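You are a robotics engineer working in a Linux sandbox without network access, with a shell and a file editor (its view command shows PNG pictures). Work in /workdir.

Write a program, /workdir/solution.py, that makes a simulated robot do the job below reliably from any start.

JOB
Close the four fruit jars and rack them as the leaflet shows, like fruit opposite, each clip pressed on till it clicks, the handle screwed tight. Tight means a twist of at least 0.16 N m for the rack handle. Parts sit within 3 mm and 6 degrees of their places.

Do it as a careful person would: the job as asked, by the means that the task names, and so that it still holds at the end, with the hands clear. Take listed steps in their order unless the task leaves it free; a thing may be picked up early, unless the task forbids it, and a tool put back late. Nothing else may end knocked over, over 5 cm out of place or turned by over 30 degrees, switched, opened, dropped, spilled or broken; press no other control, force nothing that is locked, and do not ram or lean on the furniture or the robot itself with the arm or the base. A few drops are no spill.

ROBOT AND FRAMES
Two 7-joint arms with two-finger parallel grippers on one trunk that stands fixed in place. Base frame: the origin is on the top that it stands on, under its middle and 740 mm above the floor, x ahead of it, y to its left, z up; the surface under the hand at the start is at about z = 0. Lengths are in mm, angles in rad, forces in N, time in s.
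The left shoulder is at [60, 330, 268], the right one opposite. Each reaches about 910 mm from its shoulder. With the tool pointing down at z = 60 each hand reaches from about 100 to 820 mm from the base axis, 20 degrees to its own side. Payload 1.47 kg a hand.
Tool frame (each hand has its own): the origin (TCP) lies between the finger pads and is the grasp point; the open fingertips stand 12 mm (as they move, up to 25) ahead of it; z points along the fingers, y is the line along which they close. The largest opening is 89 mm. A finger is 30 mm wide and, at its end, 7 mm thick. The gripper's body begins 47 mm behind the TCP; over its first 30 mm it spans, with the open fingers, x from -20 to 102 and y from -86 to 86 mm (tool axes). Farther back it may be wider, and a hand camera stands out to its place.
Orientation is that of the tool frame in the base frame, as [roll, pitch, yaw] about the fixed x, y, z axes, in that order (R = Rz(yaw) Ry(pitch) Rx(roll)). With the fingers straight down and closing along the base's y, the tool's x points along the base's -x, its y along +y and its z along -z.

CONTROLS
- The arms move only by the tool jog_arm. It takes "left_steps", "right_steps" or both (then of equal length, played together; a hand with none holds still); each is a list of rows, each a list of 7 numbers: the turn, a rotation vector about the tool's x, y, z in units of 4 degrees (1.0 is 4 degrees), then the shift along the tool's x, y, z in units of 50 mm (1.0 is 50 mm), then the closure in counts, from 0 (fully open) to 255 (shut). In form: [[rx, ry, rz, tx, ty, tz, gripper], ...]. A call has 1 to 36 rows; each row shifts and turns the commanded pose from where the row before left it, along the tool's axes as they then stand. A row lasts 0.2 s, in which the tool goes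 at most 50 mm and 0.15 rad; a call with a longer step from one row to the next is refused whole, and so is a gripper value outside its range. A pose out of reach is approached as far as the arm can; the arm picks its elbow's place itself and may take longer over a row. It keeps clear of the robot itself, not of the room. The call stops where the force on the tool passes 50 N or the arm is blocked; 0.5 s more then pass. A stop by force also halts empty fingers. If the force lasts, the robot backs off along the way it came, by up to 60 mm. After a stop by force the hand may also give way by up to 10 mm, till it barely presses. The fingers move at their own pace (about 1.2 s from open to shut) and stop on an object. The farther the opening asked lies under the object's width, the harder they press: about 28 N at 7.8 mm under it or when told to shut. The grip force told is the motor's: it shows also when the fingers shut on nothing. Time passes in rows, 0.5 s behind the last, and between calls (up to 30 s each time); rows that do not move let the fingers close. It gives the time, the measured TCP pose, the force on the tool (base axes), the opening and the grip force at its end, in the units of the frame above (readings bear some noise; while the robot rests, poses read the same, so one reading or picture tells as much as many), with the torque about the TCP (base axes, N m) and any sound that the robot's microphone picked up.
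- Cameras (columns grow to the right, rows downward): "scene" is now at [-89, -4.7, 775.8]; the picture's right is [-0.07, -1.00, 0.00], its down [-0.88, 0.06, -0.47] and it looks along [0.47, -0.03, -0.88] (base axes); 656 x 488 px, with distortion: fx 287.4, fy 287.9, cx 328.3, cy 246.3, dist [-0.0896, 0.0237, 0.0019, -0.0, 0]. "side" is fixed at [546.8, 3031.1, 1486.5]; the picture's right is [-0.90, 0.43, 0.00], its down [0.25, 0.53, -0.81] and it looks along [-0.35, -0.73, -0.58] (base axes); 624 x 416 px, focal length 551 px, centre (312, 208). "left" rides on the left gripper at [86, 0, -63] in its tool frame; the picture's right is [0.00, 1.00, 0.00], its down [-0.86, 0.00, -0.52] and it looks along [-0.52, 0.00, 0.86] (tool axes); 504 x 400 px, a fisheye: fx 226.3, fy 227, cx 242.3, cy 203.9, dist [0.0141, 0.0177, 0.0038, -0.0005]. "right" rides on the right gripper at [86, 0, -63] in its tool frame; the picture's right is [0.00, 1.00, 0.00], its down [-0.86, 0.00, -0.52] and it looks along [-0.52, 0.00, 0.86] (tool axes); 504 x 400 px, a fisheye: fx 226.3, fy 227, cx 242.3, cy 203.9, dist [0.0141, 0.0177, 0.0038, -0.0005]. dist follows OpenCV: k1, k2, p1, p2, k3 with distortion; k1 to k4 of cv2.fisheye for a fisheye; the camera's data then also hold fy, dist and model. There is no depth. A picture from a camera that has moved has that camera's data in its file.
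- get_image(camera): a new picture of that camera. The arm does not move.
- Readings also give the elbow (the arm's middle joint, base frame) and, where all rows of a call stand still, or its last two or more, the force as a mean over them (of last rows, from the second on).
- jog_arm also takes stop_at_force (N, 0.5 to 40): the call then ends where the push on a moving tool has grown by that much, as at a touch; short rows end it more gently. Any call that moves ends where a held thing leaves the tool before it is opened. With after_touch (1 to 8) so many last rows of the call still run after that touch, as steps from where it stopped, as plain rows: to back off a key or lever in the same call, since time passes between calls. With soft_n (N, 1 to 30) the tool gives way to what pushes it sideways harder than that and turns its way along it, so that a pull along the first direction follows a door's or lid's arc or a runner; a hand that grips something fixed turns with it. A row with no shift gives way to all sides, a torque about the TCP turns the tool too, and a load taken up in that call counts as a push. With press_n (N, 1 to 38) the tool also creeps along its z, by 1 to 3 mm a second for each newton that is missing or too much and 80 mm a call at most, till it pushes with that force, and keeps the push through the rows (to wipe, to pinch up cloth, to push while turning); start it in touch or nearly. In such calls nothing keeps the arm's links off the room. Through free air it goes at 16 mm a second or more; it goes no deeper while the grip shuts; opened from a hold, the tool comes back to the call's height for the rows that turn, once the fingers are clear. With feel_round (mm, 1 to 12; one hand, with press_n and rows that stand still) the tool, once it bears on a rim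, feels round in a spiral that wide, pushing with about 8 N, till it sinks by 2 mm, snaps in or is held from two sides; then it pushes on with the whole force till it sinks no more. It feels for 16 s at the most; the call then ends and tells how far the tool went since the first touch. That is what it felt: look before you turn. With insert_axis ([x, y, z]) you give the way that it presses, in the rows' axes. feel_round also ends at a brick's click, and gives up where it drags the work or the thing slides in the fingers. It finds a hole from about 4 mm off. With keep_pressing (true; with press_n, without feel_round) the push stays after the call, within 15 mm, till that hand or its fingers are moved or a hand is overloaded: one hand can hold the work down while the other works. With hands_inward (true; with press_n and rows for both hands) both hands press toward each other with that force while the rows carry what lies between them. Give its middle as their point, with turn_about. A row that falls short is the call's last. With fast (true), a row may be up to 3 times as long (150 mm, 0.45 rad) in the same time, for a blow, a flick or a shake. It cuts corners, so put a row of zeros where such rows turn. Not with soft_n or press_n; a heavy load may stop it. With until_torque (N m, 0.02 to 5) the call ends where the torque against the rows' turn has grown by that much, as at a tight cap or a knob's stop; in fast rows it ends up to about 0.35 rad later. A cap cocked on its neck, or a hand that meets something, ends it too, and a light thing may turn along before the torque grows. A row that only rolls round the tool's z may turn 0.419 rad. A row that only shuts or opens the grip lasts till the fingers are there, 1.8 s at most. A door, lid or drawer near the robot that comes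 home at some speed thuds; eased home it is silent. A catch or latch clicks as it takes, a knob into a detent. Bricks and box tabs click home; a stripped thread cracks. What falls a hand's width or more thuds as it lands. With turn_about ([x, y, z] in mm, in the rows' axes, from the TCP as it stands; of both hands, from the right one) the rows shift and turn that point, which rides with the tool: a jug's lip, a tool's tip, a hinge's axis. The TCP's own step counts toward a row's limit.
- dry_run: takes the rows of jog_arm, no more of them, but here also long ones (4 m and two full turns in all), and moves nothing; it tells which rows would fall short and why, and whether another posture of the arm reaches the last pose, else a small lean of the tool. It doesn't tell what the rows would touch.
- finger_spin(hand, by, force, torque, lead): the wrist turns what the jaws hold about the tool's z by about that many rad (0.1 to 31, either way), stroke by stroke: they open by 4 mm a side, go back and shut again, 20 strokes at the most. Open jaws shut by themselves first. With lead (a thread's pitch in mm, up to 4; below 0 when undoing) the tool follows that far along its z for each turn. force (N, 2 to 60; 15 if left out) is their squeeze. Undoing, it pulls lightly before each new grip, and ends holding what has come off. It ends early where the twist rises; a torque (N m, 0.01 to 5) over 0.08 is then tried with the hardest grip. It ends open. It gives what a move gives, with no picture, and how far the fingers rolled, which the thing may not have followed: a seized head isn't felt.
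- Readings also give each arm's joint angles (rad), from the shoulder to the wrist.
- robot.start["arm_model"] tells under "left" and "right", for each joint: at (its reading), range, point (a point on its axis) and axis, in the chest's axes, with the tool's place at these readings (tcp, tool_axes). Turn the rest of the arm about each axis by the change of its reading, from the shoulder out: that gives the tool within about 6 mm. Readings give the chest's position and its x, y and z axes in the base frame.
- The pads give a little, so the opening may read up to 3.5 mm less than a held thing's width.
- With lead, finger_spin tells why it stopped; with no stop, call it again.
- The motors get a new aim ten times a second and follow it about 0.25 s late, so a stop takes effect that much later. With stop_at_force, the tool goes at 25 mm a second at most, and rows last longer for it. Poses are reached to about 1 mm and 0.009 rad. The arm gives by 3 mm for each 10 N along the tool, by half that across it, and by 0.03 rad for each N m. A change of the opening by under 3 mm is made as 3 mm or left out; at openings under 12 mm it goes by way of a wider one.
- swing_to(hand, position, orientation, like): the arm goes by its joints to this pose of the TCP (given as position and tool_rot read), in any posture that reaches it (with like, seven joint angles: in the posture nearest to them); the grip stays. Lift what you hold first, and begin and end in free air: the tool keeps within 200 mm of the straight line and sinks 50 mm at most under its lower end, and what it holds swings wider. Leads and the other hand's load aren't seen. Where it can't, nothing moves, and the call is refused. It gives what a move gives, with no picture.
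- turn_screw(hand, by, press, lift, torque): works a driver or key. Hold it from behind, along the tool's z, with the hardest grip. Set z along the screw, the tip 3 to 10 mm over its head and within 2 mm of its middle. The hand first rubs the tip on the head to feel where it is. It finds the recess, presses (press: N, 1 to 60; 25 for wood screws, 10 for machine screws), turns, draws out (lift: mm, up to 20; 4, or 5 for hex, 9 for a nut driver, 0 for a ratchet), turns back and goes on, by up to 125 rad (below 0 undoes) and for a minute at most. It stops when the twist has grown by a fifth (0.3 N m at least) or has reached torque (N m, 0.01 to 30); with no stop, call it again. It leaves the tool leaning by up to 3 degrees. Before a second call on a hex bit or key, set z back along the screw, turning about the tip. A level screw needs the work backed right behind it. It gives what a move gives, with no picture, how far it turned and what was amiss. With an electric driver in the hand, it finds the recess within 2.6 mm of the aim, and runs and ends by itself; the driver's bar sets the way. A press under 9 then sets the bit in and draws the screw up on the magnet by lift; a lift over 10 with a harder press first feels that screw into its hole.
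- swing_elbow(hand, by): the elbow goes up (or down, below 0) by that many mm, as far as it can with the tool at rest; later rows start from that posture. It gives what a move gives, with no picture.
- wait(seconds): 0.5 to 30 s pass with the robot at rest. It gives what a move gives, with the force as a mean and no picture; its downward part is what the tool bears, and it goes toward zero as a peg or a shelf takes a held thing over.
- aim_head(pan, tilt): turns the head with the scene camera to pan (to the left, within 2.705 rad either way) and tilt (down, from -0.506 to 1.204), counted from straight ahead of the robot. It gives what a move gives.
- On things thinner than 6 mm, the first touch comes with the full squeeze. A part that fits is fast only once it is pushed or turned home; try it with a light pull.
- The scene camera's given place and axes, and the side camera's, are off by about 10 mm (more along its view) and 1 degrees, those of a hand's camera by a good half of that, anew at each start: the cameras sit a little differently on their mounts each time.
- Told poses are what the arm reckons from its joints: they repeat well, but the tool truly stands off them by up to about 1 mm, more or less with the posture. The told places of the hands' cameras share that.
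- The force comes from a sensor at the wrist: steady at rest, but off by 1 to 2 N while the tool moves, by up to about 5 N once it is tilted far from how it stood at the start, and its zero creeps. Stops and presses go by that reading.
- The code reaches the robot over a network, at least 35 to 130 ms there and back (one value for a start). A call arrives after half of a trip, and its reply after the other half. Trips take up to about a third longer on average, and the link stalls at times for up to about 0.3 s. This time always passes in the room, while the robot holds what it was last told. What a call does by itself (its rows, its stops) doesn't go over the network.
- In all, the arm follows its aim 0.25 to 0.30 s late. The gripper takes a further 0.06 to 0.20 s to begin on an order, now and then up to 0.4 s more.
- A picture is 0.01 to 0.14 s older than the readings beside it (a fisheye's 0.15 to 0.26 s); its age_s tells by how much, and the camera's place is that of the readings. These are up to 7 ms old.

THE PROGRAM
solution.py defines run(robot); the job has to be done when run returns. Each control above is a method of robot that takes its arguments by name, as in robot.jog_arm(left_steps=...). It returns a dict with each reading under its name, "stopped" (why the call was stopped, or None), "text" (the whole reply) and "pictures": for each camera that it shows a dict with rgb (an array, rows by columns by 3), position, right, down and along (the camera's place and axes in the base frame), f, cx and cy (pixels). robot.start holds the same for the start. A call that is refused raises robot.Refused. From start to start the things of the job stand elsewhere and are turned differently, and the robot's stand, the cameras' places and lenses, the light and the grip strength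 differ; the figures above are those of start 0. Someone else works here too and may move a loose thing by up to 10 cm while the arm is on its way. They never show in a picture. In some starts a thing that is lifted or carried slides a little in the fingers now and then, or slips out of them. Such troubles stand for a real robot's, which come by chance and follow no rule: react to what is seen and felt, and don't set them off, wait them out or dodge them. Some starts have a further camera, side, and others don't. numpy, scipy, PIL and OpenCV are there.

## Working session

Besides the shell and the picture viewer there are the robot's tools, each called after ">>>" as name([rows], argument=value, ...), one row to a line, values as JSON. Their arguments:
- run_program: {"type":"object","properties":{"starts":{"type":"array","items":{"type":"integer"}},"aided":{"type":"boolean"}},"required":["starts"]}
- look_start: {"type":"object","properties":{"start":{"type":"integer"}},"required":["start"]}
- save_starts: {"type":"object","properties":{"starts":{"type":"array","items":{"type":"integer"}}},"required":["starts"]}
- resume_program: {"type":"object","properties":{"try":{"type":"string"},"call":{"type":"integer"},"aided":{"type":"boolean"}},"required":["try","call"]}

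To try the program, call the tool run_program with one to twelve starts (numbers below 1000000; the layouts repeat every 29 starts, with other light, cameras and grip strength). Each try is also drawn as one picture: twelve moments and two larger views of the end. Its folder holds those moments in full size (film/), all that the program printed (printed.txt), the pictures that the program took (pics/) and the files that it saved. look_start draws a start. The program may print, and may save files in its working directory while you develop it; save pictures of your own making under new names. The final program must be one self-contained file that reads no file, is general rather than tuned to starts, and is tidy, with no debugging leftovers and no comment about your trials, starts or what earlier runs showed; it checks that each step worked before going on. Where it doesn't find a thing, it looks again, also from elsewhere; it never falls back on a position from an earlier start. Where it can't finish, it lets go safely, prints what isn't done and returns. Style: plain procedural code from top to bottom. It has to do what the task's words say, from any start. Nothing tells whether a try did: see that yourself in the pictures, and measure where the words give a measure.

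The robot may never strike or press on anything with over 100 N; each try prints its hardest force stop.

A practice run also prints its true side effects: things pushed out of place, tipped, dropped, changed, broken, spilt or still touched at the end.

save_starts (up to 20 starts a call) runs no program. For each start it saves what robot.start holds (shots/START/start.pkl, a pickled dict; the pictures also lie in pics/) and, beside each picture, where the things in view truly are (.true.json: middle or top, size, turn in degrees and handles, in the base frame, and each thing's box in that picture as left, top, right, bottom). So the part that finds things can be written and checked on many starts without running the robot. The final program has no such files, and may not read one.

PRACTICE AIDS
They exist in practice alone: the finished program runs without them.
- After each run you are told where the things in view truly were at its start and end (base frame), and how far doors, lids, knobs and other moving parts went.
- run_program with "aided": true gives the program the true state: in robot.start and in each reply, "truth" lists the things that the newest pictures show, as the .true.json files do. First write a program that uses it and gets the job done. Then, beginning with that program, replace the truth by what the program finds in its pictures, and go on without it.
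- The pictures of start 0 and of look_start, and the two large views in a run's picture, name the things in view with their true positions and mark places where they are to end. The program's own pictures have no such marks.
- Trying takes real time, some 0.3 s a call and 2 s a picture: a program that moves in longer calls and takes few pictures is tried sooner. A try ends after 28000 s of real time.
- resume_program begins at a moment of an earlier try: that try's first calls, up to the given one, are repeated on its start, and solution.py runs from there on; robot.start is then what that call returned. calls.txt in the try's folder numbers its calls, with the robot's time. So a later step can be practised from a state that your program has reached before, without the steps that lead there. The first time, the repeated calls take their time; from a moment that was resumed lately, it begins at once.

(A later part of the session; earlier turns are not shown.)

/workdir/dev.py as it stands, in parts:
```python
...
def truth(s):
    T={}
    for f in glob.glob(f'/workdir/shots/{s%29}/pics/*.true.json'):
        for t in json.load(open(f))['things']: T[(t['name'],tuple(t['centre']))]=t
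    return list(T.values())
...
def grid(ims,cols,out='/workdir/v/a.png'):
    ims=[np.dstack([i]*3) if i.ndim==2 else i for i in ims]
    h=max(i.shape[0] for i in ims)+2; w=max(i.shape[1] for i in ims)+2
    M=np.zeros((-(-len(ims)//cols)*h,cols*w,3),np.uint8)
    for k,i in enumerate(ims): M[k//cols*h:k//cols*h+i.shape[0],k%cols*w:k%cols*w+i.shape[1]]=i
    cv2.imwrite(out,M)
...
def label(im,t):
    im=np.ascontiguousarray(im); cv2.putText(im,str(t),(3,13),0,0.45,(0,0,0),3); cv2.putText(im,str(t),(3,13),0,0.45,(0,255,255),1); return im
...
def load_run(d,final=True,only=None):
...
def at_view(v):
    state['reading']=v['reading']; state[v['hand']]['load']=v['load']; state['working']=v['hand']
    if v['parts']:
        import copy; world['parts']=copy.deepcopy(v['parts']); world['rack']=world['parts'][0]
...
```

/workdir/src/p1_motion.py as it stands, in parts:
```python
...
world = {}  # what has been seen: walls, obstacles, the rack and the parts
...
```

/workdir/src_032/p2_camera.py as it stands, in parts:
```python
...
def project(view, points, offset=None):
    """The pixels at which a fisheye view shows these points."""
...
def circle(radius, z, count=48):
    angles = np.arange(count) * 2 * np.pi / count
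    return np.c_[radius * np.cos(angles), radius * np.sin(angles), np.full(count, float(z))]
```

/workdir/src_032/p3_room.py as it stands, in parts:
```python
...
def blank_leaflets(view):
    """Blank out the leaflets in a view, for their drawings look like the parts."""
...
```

```bash
cd /workdir && cat src/p6_carry.py
```

```text
# ---------------------------------------------------------------- grips

def frame_of(part):
    """A part's own frame: the middle of its underside and its axes, as if it stood upright."""
    if part["kind"] == "handle":
        y = unit(np.cross(-part["stem"], heading(part["yaw"])))
        return part["at"] + HANDLE_LENGTH * part["stem"], np.array([np.cross(y, -part["stem"]), y, -part["stem"]]).T
    rot = turn(UP, part.get("yaw", 0))
    if part.get("standing", True):
        return part["at"], rot
    if part["kind"] == "clip":
        return part["at"] - CLIP_LEG * rot[:, 1] + 8 * UP, rot @ turn((1, 0, 0), -90)
    return part["at"] - 57 * rot[:, 0] + 26 * UP, rot @ turn((0, 1, 0), 87)


def part_at(kind, at, rot):
    """The part whose own frame is (at, rot), set down on the bench."""
    part = {"kind": kind, "at": at_height(at, 0), "yaw": bearing(rot[:, 0]), "standing": rot[2, 2] > 0.7}
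    if kind == "handle":
        part.update(at=at + HANDLE_LENGTH * rot[:, 2], stem=-rot[:, 2])
    elif kind == "clip" and not part["standing"]:
        part.update(at=at_height(at + CLIP_LEG * rot[:, 2], 0), yaw=bearing(rot[:, 2]) - 90)
    elif not part["standing"]:
        part.update(at=at_height(at + 57 * rot[:, 2], 0), yaw=bearing(rot[:, 2]))
    return part


def balls_of(kind):
    """A part as balls (x, y, z, radius) in its own frame."""
    if kind == "handle":
        return np.array([(x, 0, HANDLE_LENGTH, 11) for x in range(-24, 25, 12)]
                        + [(0, 0, z, 13 if z < 15 else 7) for z in range(9, 126, 9)])
    if kind == "clip":
        return np.array([(x, 0, 27, 9) for x in range(-28, 29, 8)] + [(0, 0, 36, 10)]
                        + [(x, 0, z, 9) for x in (-29, 29) for z in (7, 17)])
    rings = {"ring": [(25.5, 1.5, 20, 5)], "lid": [(22, 7, 12, 9), (9, 7, 4, 10)]}.get(
        kind, [(20, 8, 10, 9), (0, 30, 1, 29), (22, 59, 12, 10), (0, 52, 1, 22)])
    return np.concatenate([np.c_[circle(radius, z, count), np.full(count, size)] for radius, z, count, size in rings])


def pinches(tip, closing, approach, size, opening, cost, floor=1.2, **more):
    """The two ways of shutting the fingers on something of that size, their tips' middle at tip or above the floor."""
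    options = []
    for y in (closing, -closing):
        r = np.array([np.cross(y, approach), y, approach]).T
        lowest = tip[2] - 15 * abs(r[2, 0]) - (opening / 2 + 7) * abs(r[2, 1])
        p = tip - approach * (tip_reach(size) + max(0, floor - lowest) / -approach[2])
        options.append({"p": p, "r": r, "back": -HOVER * approach, "size": size, "opening": opening, "cost": cost,
                        "rests": False, "final": True, **more})
    return options


def round_grips(part):
    """Jars are taken by the flange, lids by the rim, and rings by their wall."""
    options, at = [], part["at"]
    if not part.get("standing", True):
        mouth, across = heading(part["yaw"]), heading(part["yaw"] + 90)
        for tilt in (30, 22, 10, 0, -25):
            approach = turn(across, tilt) @ -UP
            options += pinches(at - 30 * mouth + 27.5 * UP + 11 * approach, across, approach, 52, 72, (30 - tilt) / 20)
        return options
    for yaw in range(0, 360 if part["kind"] == "ring" else 180, 15):
        across = heading(yaw)
        if part["kind"] == "ring":
            options += pinches(at + 23.2 * across, across, -UP, 10.4, 22, 0, 0, rests=True)
            for tilt in (-18, 18):
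                approach = turn(across, tilt) @ -UP
                tip = at + 25.3 * across + 10.5 * unit(approach * (1, 1, 0)) + 4.6 * UP
                options += pinches(tip, across, approach, 7.5, 20, 3, 0, rests=True)
            continue
        for tilt in (0, -15, 15, -30, 30, -42, 42):
            approach = turn(across, tilt) @ -UP
            if part["kind"] == "lid":
                tip = at + 2 * UP + 9 * unit(approach * (1, 1, 0)) + 15 * abs(np.sin(np.radians(tilt))) * UP
            else:
                tip = at + 57 * UP + 22 * approach
            for opening in (76, 67):
                options += pinches(tip, across, approach, 56.8, opening, abs(tilt) / 15 + (76 - opening) / 12)
    return options


def clip_grips(clip):
    """A standing clip is pressed on by its hump, from above; the other grips serve to stand it up or shift it."""
    options, at = [], clip["at"]
    along, legs = heading(clip["yaw"]), heading(clip["yaw"] - 90)
    if clip["standing"]:
        options += pinches(at + 29.3 * UP, along, -UP, 14.8, 28, 0, rests=True)
        for tilt in range(-45, 46, 15):
            options += pinches(at + 30 * UP, along, turn(along, tilt) @ -UP, 14.8, 26, 1, 30, final=False)
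            options += pinches(at + 24 * UP, legs, turn(legs, tilt) @ -UP, 16, 28, 1, final=False)
        return options
    for tilt in (30, 22, 40, 15, 0, -15, -30, -40):
        cos, sin = np.cos(np.radians(tilt)), np.sin(np.radians(tilt))
        approach, height = sin * legs - cos * UP, (1.2 + 15 * abs(sin)) * UP
        for opening in (78, 72):
            cost = abs(tilt - 30) / 25 + (78 - opening) / 6
            options += pinches(at + (27 - 15 * cos) * legs + height, along, approach, 64.4, opening, cost)
        if -15 <= tilt <= 22:
            back = 2 + 15 * cos + 16 * max(-sin, 0) / cos
            options += pinches(at - back * legs + height, along, approach, 14.8, 26, 3.5)
        options += pinches(at - 6.5 * legs + height, legs, sin * along - cos * UP, 13.5, 26, 2 + abs(tilt) / 30,
                           final=False)
    return options


def handle_grips(handle):
    """A standing handle is taken by its bar from above, a lying one by its stem."""
    at, rot = frame_of(handle)
    if handle["standing"]:
        return pinches(handle["at"] - 20.4 * UP, rot[:, 1], -UP, 18.4, 44, 0)
    options, stem = [], rot[:, 2]
    for roll in (0, -15, 15, -30, 30, -45, 45):
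        closing = turn(stem, roll) @ unit(np.cross(UP, stem))
        for pitch in (30, 15, 0, -20, -40):
            approach = turn(closing, pitch) @ np.cross(closing, stem)
            for length in (90, 70, 50, 35):
                for depth in (7, 3):
                    cost = abs(roll) / 25 + (30 - pitch) / 30 + (90 - length) / 30 + (7 - depth) / 5
                    grips = pinches(at + length * stem + depth * approach, closing, approach, 10, 22, cost)
                    options += [o for o in grips if (o["p"] - at - length * stem) @ approach > -23.5]
    return options


def grips_of(part):
    return {"clip": clip_grips, "handle": handle_grips}.get(part["kind"], round_grips)(part)


def as_load(part, option, p, r):
    """How a part sits in a tool that has shut on it at the pose (p, r)."""
    at, rot = frame_of(part)
    load = {"kind": part["kind"], "size": option["size"], "opening": option["opening"],
            "level": part["kind"] in JARS and part.get("standing", True)}
    return seated(load, (at - p) @ r, r.T @ rot)


def seated(load, at, rot):
    balls = balls_of(load["kind"])
    return {**load, "at": at, "rot": rot, "balls": np.c_[at + balls[:, :3] @ rot.T, balls[:, 3]]}


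# ---------------------------------------------------------------- places

def all_round(at, rot, cost=0.0, step=30):
    """A place (at, rot, cost) for a part, turned every way about the upright."""
    return [(at, turn(UP, yaw) @ rot, cost) for yaw in range(0, 360, step)]


def free_spots(part, upright):
    """Places on the bare bench within easy reach, for a part as it lies or stood upright."""
    grid = bench_grid((140, 560), (-520, 380), 20, 15).reshape(-1, 3)
    room = 55 + gap_to_room(grid[:, None], np.array([55.0]), [part])
    reach = {side: np.linalg.norm(grid[:, :2] - (60, side * 330), axis=1) for side in (-1, 1)}
    cost = ((95 - room) / 10 + np.linalg.norm(grid - world["rack"]["at"], axis=1) / 250
            + sum(weight * (np.maximum(0, reach[side] - 540) + np.maximum(0, 280 - reach[side])) / 60
                  for side, weight in ((-1, 1.0), (1, 0.3))))
    spots = []
    for i in np.argsort(cost):
        if room[i] > 45 and on_bench(grid[i], 50) and all(apart(grid[i], spot) > 70 for spot, _ in spots):
            spots.append((grid[i], cost[i]))
    at, rot = (0 * UP, np.eye(3)) if upright else frame_of(part)
    if part["kind"] == "handle" and not upright and not part["standing"]:
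        rot = Rotation.align_vectors([unit(rot[:, 2] * (1, 1, 0))], [rot[:, 2]])[0].as_matrix() @ rot
    middle = balls_of(part["kind"])[:, :3].mean(0) * (0, 0, 1)
    height = 0 if upright or part.get("standing", True) else {"handle": 10, "clip": 8}.get(part["kind"], 26)
    places = [(at_height(spot - turned @ middle, height), turned, cost)
              for spot, cost in spots[:6] for _, turned, _ in all_round(at, rot)]
    return places if upright else with_room_to_grip(part, places)


def with_room_to_grip(part, places):
    """The places, dearer where the hand would lack the room to take the part up again."""
    ats, rots = (np.array([place[k] for place in places]).reshape(-1, *shape) for k, shape in ((0, [3]), (1, [3, 3])))
    gaps = []
    for option in sorted((o for o in grips_of(part) if o["final"]), key=lambda o: o["cost"])[:2]:
        load = as_load(part, option, option["p"], option["r"])
        r = rots @ load["rot"].T
        gaps.append(hand_gap(ats - r @ load["at"], r, option["opening"], [part]) if places else [])
    return [(at, rot, cost + max(0, 8 - gap) / 2) for (at, rot, cost), gap in zip(places, np.min(gaps, 0))]


def rack_places(kind, socket):
    """The places for a part on the stack in a socket, or for the handle on the stud."""
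    rack = world["rack"]
    at = at_height(rack["at"] if kind == "handle" else sockets()[socket], RESTS[kind])
    return all_round(at, turn(UP, rack["yaw"] + 90), step=180 if kind == "clip" else 20)


def put_options(load, places, skip=()):
    """The tool poses that hold the load a little above each of the places, where it has room."""
    options = []
    for number, (at, rot, cost) in enumerate(places):
        r = rot @ load["rot"].T
        options.append({"p": at - r @ load["at"] + 8 * UP, "r": r, "back": (HOVER - 8) * UP, "cost": cost,
                        "opening": load["opening"], "place": number})
    if not options:
        return []
    p, r = (np.array([option[key] for option in options]) for key in "pr")
    room = np.minimum(gap_to_room(*place_balls(load["balls"], p, r), [world["rack"], *skip]),
                      bench_gap(p, r, load["opening"]) - 2)
    return [option for option, gap in zip(options, room) if gap > 8]


def style_of(load):
    """What matters about a grip when the part may be put down turned any way."""
    return (load["opening"], *np.round(load["at"] / 4), *np.round(load["rot"][:, 2] * 10))


def plan_hand(hand, part, grips, places, skip):
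    """The grips, best first, with which this hand can take a part and put it at one of the places."""
    puts, good = {}, []
    for _ in range(5):
        ranked = rank_poses(hand, grips, skip, part.get("margin", 1.0))
        for option in ranked:
            style = style_of(option["load"])
            if style not in puts and not (good and sum(map(bool, puts.values())) >= 3):
                puts[style] = rank_poses(hand, put_options(option["load"], places, [part]), [part], most=24)
            if puts.get(style):
                onward = min(put["cost"] / 2 + 0.5 * max(0, abs(put["q"][4] - option["q"][4]) - 1.5) ** 2
                             * (1 + 4 * option["load"]["level"]) for put in puts[style])
                good.append({**option, "cost": option["cost"] + onward})
        if not ranked or any(option["cost"] < 7 for option in good):
            break
        grips = [option for option in grips if style_of(option["load"]) not in puts]
        puts = {}
    return sorted(good, key=lambda option: option["cost"])


def plan_pick(part, places, final, ignore=()):
    """The hand, and its grips best first, that can take a part and put it at one of the places."""
    grips = []
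    for option in grips_of(part):
        doubt = sum(3 * (abs(option["r"][:, 1] @ r[:, 1]) > 0.9) + 2 * (angle_between(option["r"], r) < 25)
                    for p, r in world["failed grips"] if np.linalg.norm(option["p"] - p) < 15)
        if doubt < 10 and (option["final"] or not final):
            grips.append({**option, "cost": option["cost"] + doubt,
                          "load": as_load(part, option, option["p"], option["r"])})
    skip = [part, *ignore]
    if part["kind"] == "ring":
        skip += parts_of("board") + parts_of("rack") * in_rack(part)
    plans = []
    for hand in sorted(HANDS, key=lambda hand: hand != state["working"]):
        if not state[hand]["mount"].any() or (plans and plans[0][2] < 4):
            continue
        good = plan_hand(hand, part, grips, places, skip)
        if good:
            plans.append((hand, good, good[0]["cost"] + (hand != state["working"])))
    return min(plans, key=lambda plan: plan[2])[:2] if plans else None


def plan_move(part, places):
    """The hand, the grips and the goal for a part's next move; None if there is none.

    A standing part goes straight to its places. One that lies is first stood up on a free spot,
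    and one that is hard to get at, or has fallen onto something, is first shifted as it is.
    """
    if part["at"][2] < 4 or part["kind"] in ("ring", "handle"):
        goal = places if part.get("standing", True) else free_spots(part, True)
        plan = plan_pick(part, goal, True)
        if plan:
            return *plan, goal
    goal = free_spots(part, False)
    plan = plan_pick(part, goal, False)
    return plan and (*plan, goal)


# ---------------------------------------------------------------- picking up and setting down

def see_again(view, part):
    """The part as a close view shows it, near where it was thought to be; None if it isn't there."""
    kind = part["kind"]
    if kind == "clip":
        seen = fit_clip([view], (*part["at"][:2], part["yaw"]), part["standing"], 9, part["at"][2])
        return seen if seen["score"] > 0.24 else None
    if kind in JARS and not part.get("standing", True):
        seen = fit_fallen_jar([view], (*part["at"][:2], part["yaw"]), 9, 20)
        return {**seen, "kind": kind} if seen["score"] > 0.4 else None
    if kind != "handle":
        seen = fit_round([view], kind, part["at"], 12, 6 * (kind == "ring"))
        return seen if seen["score"] > 0.25 else None
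    bar = blue_blob(view, part["at"], 50)
    if bar is None or apart(bar[0], part["at"]) > 12:
        return None
    if not part["standing"]:
        return part if apart(bar[0], part["at"]) < 4 else None
    foot = fit_round([view], "foot", at_height(bar[0], 0), 4.6)
    yaw = part["yaw"] + (bar[1] - part["yaw"] + 90) % 180 - 90
    return {**part, "at": at_height((foot["at"] if foot["score"] > 0.4 else bar[0]), HANDLE_LENGTH), "yaw": yaw}


def check_grip(hand):
    load, width = state[hand]["load"], reading(hand, "grip_width")
    if width < 3:
        lose_load(hand)
    if abs(width - load["size"]) > 3.5:
        raise Trouble(f"the {load['kind']} sits askew in the fingers")


def aim_at(hand, part, grips):
    """Hover over a part for the first of the grips that can be reached, and fit that grip to a last look."""
    take_turn(hand)
    grip(hand, OPEN if part["kind"] == "handle" else grips[0]["opening"])
    option = hover_at(hand, grips, f"the {part['kind']}")
    world["failed grips"].append((option["p"], option["r"]))
    seen = see_again(take_view(hand), part)
    if seen is None:
        forget(part)
        miss(part["kind"], part["at"], "isn't where it was")
    old_at, old_rot = frame_of(part)
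    part.update(seen)
    at, rot = frame_of(part)
    p, r = at + rot @ old_rot.T @ (option["p"] - old_at), rot @ old_rot.T @ option["r"]
    if hand_gap(p[None], r[None], option["opening"], option["skip"])[0] < part.get("margin", 1.0) - 3:
        raise Trouble(f"the {part['kind']} has moved")
    check_reach(hand, p + 2 * r[:, 2], r)
    if state[hand]["opening"] != option["opening"]:
        grip(hand, option["opening"])
    return {**option, "p": p, "r": r}


def pick(hand, part, grips):
    """Take a part and lift it."""
    part["tries"] = part.get("tries", 0) + 1
    option = aim_at(hand, part, grips)
    p, r = option["p"], option["r"]
    state["retreat"] = p + option["back"]
    glide(hand, p + option["back"], r)
    if settle(hand, p - 7 * r[:, 2], r) and feel(hand, (12 if option["rests"] else 7) * r[:, 2], 3):
        shift(hand, -0.4 * r[:, 2])
    if (pose(hand)[0] - p) @ r[:, 2] < (-5 if option["rests"] else -3):
        raise Trouble(f"the fingers landed on the {part['kind']}")
    forget(part)
    if abs(grip(hand, 0) - option["size"]) > 3.5:
        grip(hand, option["opening"])
        miss(part["kind"], part["at"], "isn't between the fingers")
    state[hand]["load"] = as_load(part, option, *((p, r) if option["rests"] else pose(hand)))
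    shift(hand, option["back"], step=12.0)
    state["retreat"] = None
    check_grip(hand)
    world["failed grips"].pop()


def carry_to(hand, places, what, extra_cost=lambda q: 0):
    """Bring the load over the best of the places, and return that place's number."""
    ranked = rank_poses(hand, put_options(state[hand]["load"], places))
    option = hover_at(hand, sorted(ranked, key=lambda option: option["cost"] + extra_cost(option["q"])), what)
    check_grip(hand)
    return option["place"]


def touch_down(hand, at, rot, clear):
    """Lower the load from clear above a place until it rests; returns how far above the place that is."""
    load = state[hand]["load"]
    r = rot @ load["rot"].T
    p = at - r @ load["at"]
    glide(hand, at_height(state[hand]["aim"][0], max(state[hand]["aim"][0][2], p[2] + clear)))
    glide(hand, at_height(p, state[hand]["aim"][0][2]), r)
    state["retreat"] = p + HOVER * UP
    rests = not settle(hand, p + clear * UP, r, load["at"]) or feel(hand, -(clear + 5) * UP, 2.5)
    check_grip(hand)
    if not rests:
        raise Trouble(f"the {load['kind']} finds nothing to rest on")
    return pose(hand)[0][2] - p[2]


def take_up_slide(hand, at, rot, high):
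    """Feel on the ledge beside its place how far the load has slid down in the fingers, and allow for that."""
    load, r = state[hand]["load"], state[hand]["aim"][1]
    ledge = LEDGES[load["kind"]]
    slid = touch_down(hand, at + 7 * r[:, 1], rot, high + ledge + 4) - ledge
    if slid > 18:
        raise Trouble(f"something is in the {load['kind']}'s way")
    if slid > 3.5:
        state[hand]["load"] = seated(load, load["at"] - slid * UP @ r, load["rot"])
    return slid > 3.5


def seat_load(hand, at, rot, spacing):
    """Lower the load into its place; where it lands high, try round about, so far apart."""
    kind = state[hand]["load"]["kind"]
    ledge = LEDGES[kind]
    for hop, aside in enumerate([0 * UP, *circle(spacing, 0, 6), *circle(1.85 * spacing, 0, 12)]):
        high = touch_down(hand, at + aside, rot, ledge + (5 if hop else 16))
        if high > (ledge + 3.5 if hop else 2.2) and take_up_slide(hand, at, rot, high):
            high = touch_down(hand, at + aside, rot, ledge + 5)
        if high <= 2.2:
            return
    raise Trouble(f"the {kind} won't go down into its place")


def let_go(hand, opening):
    """Open the fingers, draw them back along their own line, and rise."""
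    state[hand]["load"] = state["retreat"] = None
    grip(hand, opening)
    z = state[hand]["aim"][1][:, 2]
    shift(hand, -WITHDRAW * z, step=12.0)
    shift(hand, (HOVER + WITHDRAW * z[2]) * UP)


def set_down(hand, places):
    """Put the load on the bench at one of the places; it is a known part again."""
    load = state[hand]["load"]
    at, rot, _ = places[carry_to(hand, places, "a free spot")]
    touch_down(hand, at, rot, 24)
    p, r = pose(hand)
    part = part_at(load["kind"], at_height(p + r @ load["at"], at[2]), r @ load["rot"])
    world["parts"].append(part)
    if part["kind"] == "handle":
        state[hand]["load"] = None
        grip(hand, load["size"] + 5)
    let_go(hand, load["opening"] + 14 * (part["kind"] == "handle"))


def make_room(part):
    """Shift a loose neighbour that keeps the hands from a part; failing that, make do with less room."""
    spots = free_spots(part, False)
    loose = [known for known in world["parts"] if known is not part and known["kind"] not in ("rack", "board")]
    for neighbour in sorted(loose, key=lambda known: apart(known["at"], part["at"]))[:3]:
        if plan_pick(part, spots, False, [neighbour]):
            goal = free_spots(neighbour, False)
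            plan = plan_pick(neighbour, goal, False)
            if plan:
                pick(plan[0], neighbour, plan[1])
                set_down(plan[0], goal)
                return
    world["failed grips"] = world["failed grips"][1:]
    part["margin"] = max(part.get("margin", 1.0) - 2.5, -6.5)
    raise Trouble(f"no hand can take the {part['kind']}")


def loose_parts(kind):
    """The loose parts of a kind, in the order to try them; they are looked for if none is known."""
    for thorough in (False, True):
        if not parts_of(kind):
            search_for(kind, thorough)
    if not parts_of(kind):
        raise Trouble(f"no {kind} is to be seen")
    return sorted(parts_of(kind), key=lambda part: (part.get("tries", 0), not part.get("standing"), -part["at"][1]))


def fetch(kind, socket):
    """Pick up a part so that it can be put in its place in the rack; returns the hand that holds it."""
    for _ in range(6):
        parts, places = loose_parts(kind), rack_places(kind, socket)
        for part in parts:
            plan = plan_move(part, places)
            if plan:
                hand, grips, goal = plan
                pick(hand, part, grips)
                if goal is places:
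                    return hand
                set_down(hand, goal)
                break
        else:
            make_room(parts[0])
    raise Trouble(f"the {kind} can't be brought to its place")
```

```bash
cd /workdir && cat t27.py && cat dev.py && cat log.py
```

```text
# kinematic dry run of the planner on the true layouts
exec(open('dev.py').read())
class R: Refused=KeyError
def command(name,**a):
    if name=='swing_to':
        h=a['hand']; rd=state['reading']=dict(state['reading']); rd[h+'_joint angles']=a['like']; rd[h+'_position']=a['position']; rd[h+'_tool_rot']=a['orientation']; state['swings']+=1
    return {**state['reading'],'stopped':None}
def grip(hand,w): state['reading']={**state['reading'],hand+'_grip_width':w}; state[hand]['opening']=w; return w
def check_grip(hand): pass
def tag(h,o): return f"{h[0]}{np.degrees(np.arccos(min(1,-o['r'][2,2]))):.0f}{'F'*int(abs(joints(h)[4])>2.2)}"
def pick(hand,part,grips):
    take_turn(hand); grip(hand,grips[0]['opening']); o=hover_at(hand,grips,'pick'); forget(part); grip(hand,o['size']); state[hand]['load']=as_load(part,o,o['p'],o['r']); out.append(tag(hand,o))
def set_down(hand,places):
    load=state[hand]['load']; at,rot,_=places[carry_to(hand,places,'spot')]; world['parts'].append(part_at(load['kind'],at,rot)); state[hand]['load']=None; out.append('>'+tag(hand,dict(r=pose(hand)[1])))
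def search_for(k,t): pass
DBG=os.environ.get("DBG")
if DBG: exec(open(DBG).read())
for s in map(int,sys.argv[1:]):
    t0=time.time(); st=start_of(s); r=R(); r.start=st; state.clear(); world.clear(); begin(r); state['swings']=0; world['heights'][:]=0; clear_clutter([]); T=truth(s); out=[]
    for h in HANDS: state[h]['mount']=np.full(6,1e-6)
    K={v:k for k,v in NAMES.items()}
    for t in T:
        k=K.get(t['name']); c=np.array(t['centre'])
        if k=='rack': world['rack'].update(at=at_height(c,0),yaw=(t['yaw']+45)%90-45)
        elif k=='clip': up=t['tilt']<45; world['parts'].append(dict(kind=k,at=at_height(c,0)+(0 if up else 7.5)*heading(t['yaw']+90),yaw=t['yaw'],standing=up))
        elif k: world['parts'].append(dict(kind=k,at=at_height(c,16*(k=='ring')))); ry=t['yaw'] if k=='ring' else locals().get('ry')
    world['parts'].append(dict(kind='board',at=at_height(np.mean([p['at'] for p in parts_of('ring')],0),0),yaw=ry+90))
    take_turn('left'); take_turn('right'); n=len(parts_of('clip'))
    for layer,kinds in enumerate(LAYERS+(('handle',),)):
        out.append('|')
        for socket,kind in enumerate(kinds):
            if kind=='handle' or kind=='clip' and socket>=n:
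                p=part_at(kind,np.array([2000.,0,0]),np.eye(3)); world['parts'].append(part_at(kind,*free_spots(p,True)[0][:2]))
            try:
                h=fetch(kind,socket); carry_to(h,rack_places(kind,socket),'rack'); out.append('='+tag(h,dict(r=pose(h)[1]))+' ')
            except Trouble as e: out.append(f'[!{kind}{socket} {e}] ')
            state[state['working']]['load']=None
            if kind!='handle': world['rack']['stacks'][socket].append(kind)
    print(s,brief(world['rack']['at'][:2]),''.join(out),f"{time.time()-t0:.0f}s",flush=True)
# offline harness: exec(open('dev.py').read())
import glob,pickle,json,time,os,sys
for _f in sorted(glob.glob('/workdir/src/p*.py')): exec(compile(open(_f).read(),_f,'exec'))
def begin_off(st):
    state.clear(); world.clear(); state.update(robot=None,reading=st)
    for h in HANDS:
        state[h]=dict(arm=load_arm(st,h),load=None,opening=88.8,mount=np.zeros(6),refused=[],rest=joints(h)); state[h]['aim']=pose(h)
def truth(s):
    T={}
    for f in glob.glob(f'/workdir/shots/{s%29}/pics/*.true.json'):
        for t in json.load(open(f))['things']: T[(t['name'],tuple(t['centre']))]=t
    return list(T.values())
def start_of(s): return pickle.load(open(f'/workdir/shots/{s}/start.pkl','rb'))
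def grid(ims,cols,out='/workdir/v/a.png'):
    ims=[np.dstack([i]*3) if i.ndim==2 else i for i in ims]
    h=max(i.shape[0] for i in ims)+2; w=max(i.shape[1] for i in ims)+2
    M=np.zeros((-(-len(ims)//cols)*h,cols*w,3),np.uint8)
    for k,i in enumerate(ims): M[k//cols*h:k//cols*h+i.shape[0],k%cols*w:k%cols*w+i.shape[1]]=i
    cv2.imwrite(out,M)
def u8(a,lo=0,hi=1): return np.nan_to_num(np.clip((a-lo)/(hi-lo),0,1)*255).astype(np.uint8)
def label(im,t):
    im=np.ascontiguousarray(im); cv2.putText(im,str(t),(3,13),0,0.45,(0,0,0),3); cv2.putText(im,str(t),(3,13),0,0.45,(0,255,255),1); return im
def top(a): return np.ascontiguousarray(a[::-1,::-1])
def load_log(d): return pickle.load(open(f'/workdir/runs/{d}/log.pkl','rb'))
def load_run(d,final=True,only=None):
    L=load_log(d); st=L['start']
    if 'arm_model' not in st: st={**st,'arm_model':start_of(0)['arm_model']}
    begin_off(st); V=[]
    for h in HANDS:
        if 'arms' in L: state[h]['arm']=L['arms'][h]
        if L.get('wood',{}).get(h) is not None: state[h]['wood']=L['wood'][h]
    for n,e in enumerate(L['log']):
        if only and not only(n,e): continue
        state['reading']=e['reading']
        for h in HANDS: state[h]['mount']=L['mounts'][h] if final else e['mount']
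        v=make_view(e['hand'],e['picture']); v.update(n=n,**{k:e.get(k) for k in('tag','reading','truth','load','parts','call')}); V.append(v)
    world.update(L['world']); return V
def at_view(v):
    state['reading']=v['reading']; state[v['hand']]['load']=v['load']; state['working']=v['hand']
    if v['parts']:
        import copy; world['parts']=copy.deepcopy(v['parts']); world['rack']=world['parts'][0]
NAMES={'cherry':'cherry jar','plum':'yellow plum jar','lid':'glass lid','ring':'rubber ring','clip':'spring clip','rack':'preserving rack'}
def nearest(T,kind,p): 
    return min((t for t in T if t['name']==NAMES[kind]),key=lambda t:np.linalg.norm(np.array(t['centre'])-p))
def tool_of(rd,h): return np.array(rd[h+'_position']),Rotation.from_euler('xyz',rd[h+'_tool_rot']).as_matrix()
def rgbf(v):
    im=v['rgb'][:,:,::-1].astype(np.float32); im[np.isnan(v['colour'][...,0])]=np.nan; return im
def over(v,curves,cen,half=50,sc=4,gain=1.3,img=None):
    u=np.round(project(v,np.array(cen,float))).astype(int); x0,y0=u-half
    M=np.float32([[sc,0,-x0*sc+sc/2-.5],[0,sc,-y0*sc+sc/2-.5]])
    src=v['rgb'][:,:,::-1].copy() if img is None else np.dstack([img]*3)
    im=cv2.warpAffine(src,M,(int(2*half*sc),int(2*half*sc)),flags=cv2.INTER_CUBIC)
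    im=np.clip(im*float(gain),0,255).astype(np.uint8)
    cols=[(0,255,255),(255,255,0),(255,0,255),(0,255,0),(0,0,255),(255,100,0)]
    for k,C in enumerate(curves):
        for q in project(v,np.array(C,float)).reshape(-1,2)@M[:,:2].T+M[:,2]: cv2.circle(im,tuple(np.round(q*4).astype(int)),4,cols[k%6],-1,cv2.LINE_AA,2)
    return im
def brief(x):
    if isinstance(x,dict): return '{'+' '.join(f"{brief(v)}" if k in('kind','at') else f"{k}={brief(v)}" for k,v in x.items() if k not in('balls','rot','r','q','back'))+'}'
    if isinstance(x,(bool,np.bool_,str)) or x is None: return str(x)
    if isinstance(x,(float,np.floating)): return f'{x:.2f}' if abs(x)<2 else f'{x:.1f}'
    if isinstance(x,(list,tuple,np.ndarray)): return '['+' '.join(brief(v) for v in x)+']'
    return str(x)
def load_ck(d,k):
    L=load_log(d); c=pickle.loads(L['ck'][k]); state.clear(); world.clear(); state.update(c['state']); world.update(c['world'])
    state['reading']=[x['reading'] for x in L['calls'] if x['reading'].get('time')==c['time'] and 'left_position' in x['reading']][-1]; clear_clutter([]); [state[h].setdefault('refused',[]) for h in HANDS]; return L


# ================= dev only
import pickle as _pk, time as _tm, inspect as _in, os as _os, copy as _cp
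_LOG=[]; _CALLS=[]; _CK=[]; _REF=[]
def _tag(): return '/'.join([f.function for f in _in.stack()[2:14] if f.function not in('w','run','<module>','persist','assemble','_run_code','run_path','_run_module_code','_run_module_as_main')][::-1])
_mk=make_view
def make_view(hand,picture):
    v=_mk(hand,picture); v['n']=len(_LOG)
    _LOG.append(dict(hand=hand,picture=picture,reading={k:x for k,x in state['reading'].items() if k not in('pictures','text','truth')},mount=state[hand]['mount'].copy(),
        tag=_tag(),truth=state.get('truth'),load=_cp.deepcopy(state[hand]['load']),parts=_cp.deepcopy(world.get('parts')),call=len(_CALLS)))
    return v
_cmd=command
def command(name,**a):
    try: r=_cmd(name,**a)
    except Trouble as e:
        _REF.append(dict(name=name,args=a,tag=_tag(),reading={k:x for k,x in state['reading'].items() if k not in('pictures','text','truth')},text=str(e))); raise
    if name=='swing_to' and np.abs(joints(a['hand'])-a['like']).max()>0.1: print('   ~',r.get('time'),a['hand'],np.round(a['like'],2).tolist(),np.round(joints(a['hand']),2).tolist(),file=_OUT)
    if 'truth' in r: state['truth']=r['truth']
    h=state['working']
    _CALLS.append(dict(name=name,args=a if name=="swing_to" else None,text=r["text"] if "out of reach" in r["text"] else None,tag=_tag(),hand=h,reading={k:x for k,x in r.items() if k not in('pictures','text','truth')},truth=r.get('truth'),load=_cp.deepcopy(state[h]['load']) if h else None))
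    if r.get('heard') or (r.get('stopped') and 'changed by as much' not in r['stopped']): print('   !',r.get('time'),_CALLS[-1]['tag'],r.get('heard'),(r.get('stopped') or '')[:110],file=_OUT)
    return r
def _b(x): return str(x).replace("'",'').replace('kind: ','').replace('at: ','').replace(',','').replace('score: ','s').replace('standing: ','')
def _r(x):
    if isinstance(x,dict): return {k:_r(v) for k,v in x.items() if k in('kind','at','yaw','standing','score','cost','gap','opening','size')}
    if isinstance(x,np.ndarray): return np.round(x,1).tolist()
    if isinstance(x,(float,np.floating)): return round(float(x),2)
    if isinstance(x,(list,tuple)): return [_r(v) for v in x[:3]]
    return x
def _wrap(name,text):
    f=globals()[name]
    def w(*a,**k):
        t=_tm.process_time()
        try: out=f(*a,**k)
        except (Trouble,Missing) as e: print(f"{state['reading']['time']:.0f}",name,'TROUBLE',e,file=_OUT); raise
        print(f"{state['reading']['time']:.0f} v{len(_LOG)}",name,_b(text(a,out)),f'[{_tm.process_time()-t:.1f}s]',file=_OUT,flush=True); return out
    globals()[name]=w
_OUT=open('trace.txt','w')
_wrap('see_again',lambda a,o:(_r(a[1]),'->',_r(o)))
_wrap('plan_pick',lambda a,o:(a[0]['kind'],a[2],o and (o[0],_r(o[1][0]),'tilt',round(np.degrees(np.arccos(-o[1][0]['r'][2,2]))))))
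_wrap('see_rack',lambda a,o:(o,_r(world['rack'])))
_wrap('touch_down',lambda a,o:(_r(a[1]),'high',_r(o)))
_wrap('fit_board',lambda a,o:_r(o))
_wrap('check_seat',lambda a,o:'')
_wrap('search_near',lambda a,o:(_r(a[1]),[_r(p) for p in parts_of(a[0])]))
_wrap('make_room',lambda a,o:_r(a[0]))
_wrap('spin',lambda a,o:(_r(a[1]),o,'Mz',reading(a[0],'moment')[2],'z',_r(pose(a[0])[0][2]),'F',reading(a[0],'force')))
_wrap('pick',lambda a,o:(_r(state[a[0]]['load']),reading(a[0],'grip_width')))
_wrap('calibrate',lambda a,o:(a[0],len(o),np.round(state[a[0]]['mount'],3).tolist(),_r(world['rack'])))
_wrap('take_stock',lambda a,o:[_r(p) for p in world['parts']])
_wrap('note_clips',lambda a,o:[_r(p) for p in parts_of('clip')])
_wrap('press_home',lambda a,o:(max(c['reading'][a[0]+'_force'][2] for c in _CALLS[-3:]),_r(pose(a[0])[0])))
_wrap('screw_down',lambda a,o:(_r(o),reading(a[0],'moment')))
_ps=persist
def persist(step,*a):
    _CK.append(_pk.dumps(dict(time=state['reading']['time'],step=(step.__name__,a),state={k:({j:y for j,y in x.items() if j!='rays'} if k in HANDS else x) for k,x in state.items() if k not in('robot','reading','truth')},world={k:x for k,x in world.items() if k!='clutter'})))
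    print(f"== ck{len(_CK)-1} {state['reading']['time']}",step.__name__,a,file=_OUT,flush=True)
    def traced(*b):
        try: return step(*b)
        except (Trouble,Missing) as e: print(f"{state['reading']['time']:.0f} RETRY",e,file=_OUT,flush=True); raise
        except Exception:
            import traceback; print('RETRY CRASH',traceback.format_exc()[-900:],file=_OUT,flush=True); raise
    return _ps(traced,*a)
_run=run
def run(robot):
    t=_tm.time()
    try:
        if robot.start['time']>1:
            d,k=open('/workdir/resume.txt').read().split(); c=_pk.loads(_pk.load(open(f'/workdir/runs/{d}/log.pkl','rb'))['ck'][int(k)])
            state.update(c['state'],robot=robot,reading=robot.start); world.update(c['world']); clear_clutter([]); [state[h].setdefault('refused',[]) for h in HANDS]; finish() if 'finish' in globals() else (assemble(),persist(stand_down))
        else: _run(robot)
    finally:
        print('real',round(_tm.time()-t),'cpu',round(_tm.process_time()),file=_OUT,flush=True)
        _pk.dump(dict(start={k:x for k,x in robot.start.items() if k!='pictures'},log=_LOG,calls=_CALLS,refused=_REF,ck=_CK,mounts={h:state[h]['mount'] for h in HANDS},arms={h:state[h]['arm'] for h in HANDS},wood={h:state[h].get('wood') for h in HANDS},world=world),open('log.pkl','wb'))
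```

```bash
cd /workdir && (nohup python3 t27.py $(seq 0 2 28) > t27a.txt 2>&1 &) ; (nohup python3 t27.py $(seq 1 2 28) > t27b.txt 2>&1 &) ; for s in 3 7 15 17; do echo "== $s"; grep -E "RETRY|==" runs/032_start$s/trace.txt | cut -c1-170 | tail -22; done
```

```text
== 3
== ck1 135.7 add_round ('cherry', 0)
156 RETRY the cherry isn't between the fingers
== ck2 207.8 add_round ('plum', 1)
== ck3 241.8 add_round ('cherry', 2)
== ck4 271.7 add_round ('plum', 3)
== ck5 306.7 add_round ('ring', 0)
== ck6 336.4 add_round ('ring', 1)
== ck7 365.1 add_round ('ring', 2)
== ck8 400.7 add_round ('ring', 3)
== ck9 431.2 add_round ('lid', 0)
== ck10 466.5 add_round ('lid', 1)
484 RETRY can't get to the rack: swing_to was refused: it found no way there; nothing moved
512 RETRY can't get to the rack: swing_to was refused: it found no way there; nothing moved
540 RETRY can't get to the rack: swing_to was refused: it found no way there; nothing moved
569 RETRY can't get to the rack: swing_to was refused: it found no way there; nothing moved
599 RETRY can't get to the rack: swing_to was refused: it found no way there; nothing moved
626 RETRY can't get to the rack: swing_to was refused: it found no way there; nothing moved
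654 RETRY can't get to the rack: swing_to was refused: it found no way there; nothing moved
682 RETRY can't get to the rack: swing_to was refused: it found no way there; nothing moved
710 RETRY can't get to the rack: swing_to was refused: it found no way there; nothing moved
== ck11 710.4 stand_down ()
== ck12 710.4 recover ()
== 7
== ck3 162.7 add_round ('cherry', 2)
== ck4 198.2 add_round ('plum', 3)
== ck5 234.6 add_round ('ring', 0)
== ck6 267.2 add_round ('ring', 1)
== ck7 298.7 add_round ('ring', 2)
== ck8 332.9 add_round ('ring', 3)
348 RETRY the ring isn't between the fingers
== ck9 399.7 add_round ('lid', 0)
== ck10 432.1 add_round ('lid', 1)
== ck11 463.0 add_round ('lid', 2)
== ck12 509.4 add_round ('lid', 3)
577 RETRY no lid is to be seen
644 RETRY no lid is to be seen
710 RETRY no lid is to be seen
778 RETRY no lid is to be seen
849 RETRY no lid is to be seen
916 RETRY no lid is to be seen
981 RETRY no lid is to be seen
1050 RETRY no lid is to be seen
1118 RETRY no lid is to be seen
== ck13 1117.5 stand_down ()
== ck14 1117.5 recover ()
== 15
== ck8 482.3 add_round ('ring', 3)
== ck9 515.6 add_round ('lid', 0)
== ck10 618.1 add_round ('lid', 1)
== ck11 671.0 add_round ('lid', 2)
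== ck12 725.7 add_round ('lid', 3)
740 RETRY the lid isn't between the fingers
== ck13 784.9 add_clip ('clip', 0)
== ck14 862.9 add_clip ('clip', 1)
== ck15 944.4 add_clip ('clip', 2)
== ck16 1056.1 add_clip ('clip', 3)
== ck17 1175.4 add_handle ()
1241 RETRY no handle is to be seen
1305 RETRY no handle is to be seen
1374 RETRY no handle is to be seen
1440 RETRY no handle is to be seen
1507 RETRY no handle is to be seen
1574 RETRY no handle is to be seen
1639 RETRY no handle is to be seen
1705 RETRY no handle is to be seen
1772 RETRY no handle is to be seen
== ck18 1771.5 stand_down ()
== ck19 1771.5 recover ()
== 17
== ck0 0.0 survey ()
== ck1 90.8 add_round ('cherry', 0)
== ck2 135.9 add_round ('plum', 1)
== ck3 167.1 add_round ('cherry', 2)
181 RETRY the cherry isn't between the fingers
== ck4 233.1 add_round ('plum', 3)
238 RETRY the plum has moved
== ck5 285.8 add_round ('ring', 0)
== ck6 318.3 add_round ('ring', 1)
364 RETRY the ring doesn't sit right
376 RETRY the fingers landed on the ring
388 RETRY the fingers landed on the ring
564 RETRY the ring can't be brought to its place
734 RETRY the ring can't be brought to its place
901 RETRY the ring can't be brought to its place
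1068 RETRY the ring can't be brought to its place
1234 RETRY the ring can't be brought to its place
1400 RETRY the ring can't be brought to its place
== ck7 1400.5 stand_down ()
== ck8 1400.5 recover ()
```

```bash
cd /workdir && for s in 3 7 15 17; do echo "== $s"; grep -E "take_stock|calibrate" runs/032_start$s/trace.txt | cut -c1-900 | head -3; done; sed -n '/ck10/,/ck11/p' runs/032_start3/trace.txt | head -14 | cut -c1-220; sed -n '/ck6 /,/ck7/p' runs/032_start17/trace.txt | head -44 | cut -c1-200
```

```text
== 3
56 v15 calibrate (right 5 [6.505 -5.163 3.759 -0.003 0.014 0.005] {rack [292.3 -285.5 0.0] yaw: 4.25}) [1.0s]
85 v20 calibrate (left 5 [1.967 -0.441 -1.19 0.007 -0.014 -0.003] {rack [291.9 -285.6 0.0] yaw: 4.06}) [1.1s]
85 v20 take_stock [{rack [291.9 -285.6 0.0] yaw: 4.06} {cherry [185.1 -82.7 0.0] s0.58} {cherry [352.8 -126.6 0.0] s0.56} {plum [489.5 -218.1 0.0] s0.86} {plum [336.3 -19.2 0.0] s0.66} {lid [445.0 73.0 0.0] s0.81} {lid [251.2 58.4 0.0] s0.8} {lid [446.3 -43.5 0.0] s0.79} {lid [151.9 56.5 0.0] s0.78} {ring [401.3 -569.4 13.8] s0.69} {ring [400.7 -479.3 13.8] s0.68} {ring [310.7 -479.7 13.8] s0.67} {ring [311.3 -569.7 13.6] s0.67} {board [356.0 -521.3 0.0] yaw: 0.3}] [4.8s]
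== 7
58 v15 calibrate (right 5 [1.675 1.277 8.858 -0.003 -0.002 -0.008] {rack [184.6 -45.8 0.0] yaw: 9.93}) [1.1s]
   ! 64.3 traced/survey/calibrate/look_at/take_turn/park/travel None stopped (right hand): the force on the tool passed its limit at 50 N (the readings are from after the stop); t
64 calibrate TROUBLE stopped (right hand): the force on the tool passed its limit at 50 N (the readings are from after the stop); the commanded pose is now the measured one
== 15
56 v15 calibrate (right 5 [4.667 0.801 -0.63 0.008 0.003 -0.001] {rack [341.1 -201.4 0.0] yaw: 3.63}) [0.9s]
80 v20 calibrate (left 5 [-1.006 -0.351 1.51 -0.01 0.009 0.005] {rack [341.6 -200.9 0.0] yaw: 3.68}) [1.2s]
80 v20 take_stock [{rack [341.6 -200.9 0.0] yaw: 3.68} {cherry [186.4 59.0 0.0] s0.69} {cherry [297.8 -43.3 0.0] s0.5} {plum [403.1 165.5 0.0] s0.78} {plum [133.6 -227.9 0.0] s0.77} {lid [207.9 218.9 0.0] s0.84} {lid [306.2 165.5 0.0] s0.81} {lid [289.5 56.7 0.0] s0.8} {lid [424.4 -18.5 0.0] s0.77} {ring [304.5 -372.3 14.0] s0.75} {ring [316.0 -461.5 13.6] s0.74} {ring [215.2 -383.5 13.8] s0.72} {ring [226.6 -472.8 13.4] s0.71} {board [265.6 -419.3 0.0] yaw: 7.25}] [4.1s]
== 17
50 v15 calibrate (right 5 [-3.753 5.556 -0.205 0.012 -0.001 0.005] {rack [330.6 -49.5 0.0] yaw: 2.5}) [1.3s]
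   ! 56.3 traced/survey/calibrate/look_at/take_turn/park/travel None stopped (right hand): the arm was blocked (forearm on something outside); the commanded pose is now the measur
56 calibrate TROUBLE stopped (right hand): the arm was blocked (forearm on something outside); the commanded pose is now the measured one
== ck10 466.5 add_round ('lid', 1)
466 v63 plan_pick (lid True (right {size: 56.8 opening: 76 cost: 3.67} tilt 0)) [0.4s]
471 v64 see_again ({lid [251.2 58.4 0.0] s0.8} -> {lid [250.5 57.4 0.0] s0.69}) [0.0s]
484 v64 pick ({lid size: 56.8 opening: 76 [0.8 0.2 23.4]} 56.8) [0.1s]
484 RETRY can't get to the rack: swing_to was refused: it found no way there; nothing moved
496 v64 touch_down ([320.0 -80.0 0.0] high -0.1) [0.1s]
500 v64 plan_pick (lid True (right {size: 56.8 opening: 76 cost: 3.53} tilt 0)) [0.4s]
502 v65 see_again ({lid [319.6 -79.9 0.0] yaw: -29.97 np.True_} -> {lid [319.9 -79.5 0.0] s0.67}) [0.0s]
512 v65 pick ({lid size: 56.8 opening: 76 [-0.3 -0.0 23.2]} 56.8) [0.1s]
512 RETRY can't get to the rack: swing_to was refused: it found no way there; nothing moved
524 v65 touch_down ([320.0 -80.0 0.0] high -0.2) [0.0s]
527 v65 plan_pick (lid True (right {size: 56.8 opening: 76 cost: 3.54} tilt 0)) [0.5s]
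530 v66 see_again ({lid [320.2 -79.9 0.0] yaw: -29.97 np.True_} -> {lid [320.5 -80.1 0.0] s0.67}) [0.0s]
540 v66 pick ({lid size: 56.8 opening: 76 [0.5 -0.4 23.4]} 56.8) [0.1s]
== ck6 318.3 add_round ('ring', 1)
318 v43 plan_pick (ring True (right {size: 7.5 opening: 20 cost: 6.24} tilt 18)) [0.6s]
323 v44 see_again ({ring [208.5 -272.4 13.0] s0.75} -> {ring [210.2 -271.0 16.5] s0.74}) [0.1s]
336 v44 pick ({ring size: 7.5 opening: 20 [11.4 25.3 25.5]} 5.2) [0.2s]
340 v45 see_rack (True {rack [330.7 -50.2 0.0] yaw: 2.47}) [0.1s]
349 v45 touch_down ([285.2 -8.3 77.0] high 0.12) [0.0s]
364 check_seat TROUBLE the ring doesn't sit right
364 RETRY the ring doesn't sit right
364 v49 plan_pick (ring True (right {size: 10.4 opening: 22 cost: 1.47} tilt 0)) [0.5s]
368 v50 see_again ({ring [287.6 -5.3 67.3] s0.79} -> {ring [290.1 -5.8 67.8] s0.61}) [0.1s]
376 pick TROUBLE the fingers landed on the ring
376 RETRY the fingers landed on the ring
378 v50 plan_pick (ring True (right {size: 10.4 opening: 22 cost: 1.34} tilt 0)) [0.5s]
380 v51 see_again ({ring [290.1 -5.8 67.8] s0.61} -> {ring [289.0 -4.2 71.0] s0.65}) [0.1s]
388 pick TROUBLE the fingers landed on the ring
388 RETRY the fingers landed on the ring
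390 v51 plan_pick (ring True None) [0.5s]
390 v51 plan_pick (ring False (right {size: 10.4 opening: 22 cost: 3.67} tilt 0)) [0.5s]
396 v52 see_again ({ring [312.5 -346.3 13.6] s0.68} -> {ring [311.9 -344.4 14.1] s0.71}) [0.1s]
409 v52 pick ({ring size: 10.4 opening: 22 [0.0 -23.2 24.5]} 10.8) [0.4s]
424 v52 touch_down ([200.0 220.0 0.0] high 0.08) [0.0s]
427 v52 plan_pick (ring True None) [0.4s]
427 v52 plan_pick (ring False (right {size: 10.4 opening: 22 cost: 2.05} tilt 0)) [0.4s]
430 v53 see_again ({ring [200.2 220.3 0.0] yaw: 59.88 np.True_} -> {ring [199.6 219.2 -1.8] s0.88}) [0.1s]
441 v53 pick ({ring size: 10.4 opening: 22 [0.0 -23.2 24.5]} 10.4) [0.2s]
452 v53 touch_down ([200.0 220.0 0.0] high -0.22) [0.1s]
455 v53 plan_pick (ring True None) [0.4s]
455 v53 plan_pick (ring False (right {size: 10.4 opening: 22 cost: 2.02} tilt 0)) [0.5s]
458 v54 see_again ({ring [200.5 219.9 0.0] yaw: 59.87 np.True_} -> {ring [201.6 219.0 -1.5] s0.88}) [0.1s]
470 v54 pick ({ring size: 10.4 opening: 22 [0.0 -23.2 24.5]} 10.8) [0.2s]
479 v54 touch_down ([200.0 220.0 0.0] high -0.22) [0.0s]
483 v54 plan_pick (ring True None) [0.4s]
483 v54 plan_pick (ring False (right {size: 10.4 opening: 22 cost: 2.02} tilt 0)) [0.5s]
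486 v55 see_again ({ring [200.0 220.0 0.0] yaw: 59.86 np.True_} -> {ring [200.2 219.5 -1.7] s0.88}) [0.1s]
498 v55 pick ({ring size: 10.4 opening: 22 [0.0 -23.2 24.5]} 10.4) [0.2s]
508 v55 touch_down ([200.0 220.0 0.0] high -0.12) [0.1s]
512 v55 plan_pick (ring True None) [0.4s]
512 v55 plan_pick (ring False (right {size: 10.4 opening: 22 cost: 2.02} tilt 0)) [0.5s]
515 v56 see_again ({ring [200.3 220.7 0.0] yaw: 59.85 np.True_} -> {ring [200.4 220.0 -1.4] s0.87}) [0.1s]
525 v56 pick ({ring size: 10.4 opening: 22 [0.0 -23.2 24.5]} 10.8) [0.2s]
535 v56 touch_down ([200.0 220.0 0.0] high 1.08) [0.0s]
538 v56 plan_pick (ring True None) [0.5s]
538 v56 plan_pick (ring False (right {size: 10.4 opening: 22 cost: 2.03} tilt 0)) [0.5s]
541 v57 see_again ({ring [199.9 219.9 0.0] yaw: 59.72 np.True_} -> {ring [200.8 218.8 -1.2] s0.88}) [0.1s]
```

```bash
cd /workdir && cat > t40.py <<'E'
exec(open('dev.py').read())
ims=[]
V=load_run('032_start7',only=lambda n,e:n<10)
print([ (t['name'],t['centre']) for t in truth(7) if 'lid' in t['name']], world['bench'])
for v in V[2:10]:
    at_view(v); im=v['rgb'][:,:,::-1].copy(); b=blank_leaflets({**v,'colour':v['colour'].copy()}); im[np.isnan(b['colour'][...,0])]//=2
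    q=project(v,np.array([519,203,10.])); cv2.circle(im,tuple(q.astype(int)),22,(0,0,255),1); ims.append(label(cv2.resize(im,None,fx=.7,fy=.7),(v['n'],v['hand'])))
V=load_run('032_start15',only=lambda n,e:n<10)
print(world['bench'])
for v in V[2:10]:
    at_view(v); im=v['rgb'][:,:,::-1].copy(); b=blank_leaflets({**v,'colour':v['colour'].copy()}); im[np.isnan(b['colour'][...,0])]//=2
    ims.append(label(cv2.resize(im,None,fx=.7,fy=.7),(v['n'],v['hand'])))
grid(ims,4)
E
python3 t40.py
```

```text
[('glass lid', [314.0, 138.0, 7.0]), ('glass lid', [519.0, 203.0, 7.0]), ('glass lid', [417.0, 106.0, 7.0]), ('glass lid', [407.0, 209.0, 7.0])] {'side': array([ 6.123234e-17, -1.000000e+00,  0.000000e+00]), 'edge': np.float64(481.0), 'ahead': array([ 0.99939083, -0.0348995 ,  0.        ]), 'foot': np.float64(480.0), 'leaflets': [(np.float64(-239.0), np.float64(242.0)), (np.float64(291.0), np.float64(727.0))]}
{'side': array([ 6.123234e-17, -1.000000e+00,  0.000000e+00]), 'edge': np.float64(631.0), 'ahead': array([ 0.9998477 , -0.01745241,  0.        ]), 'foot': np.float64(495.0), 'leaflets': [(np.float64(-314.0), np.float64(562.0))]}
```

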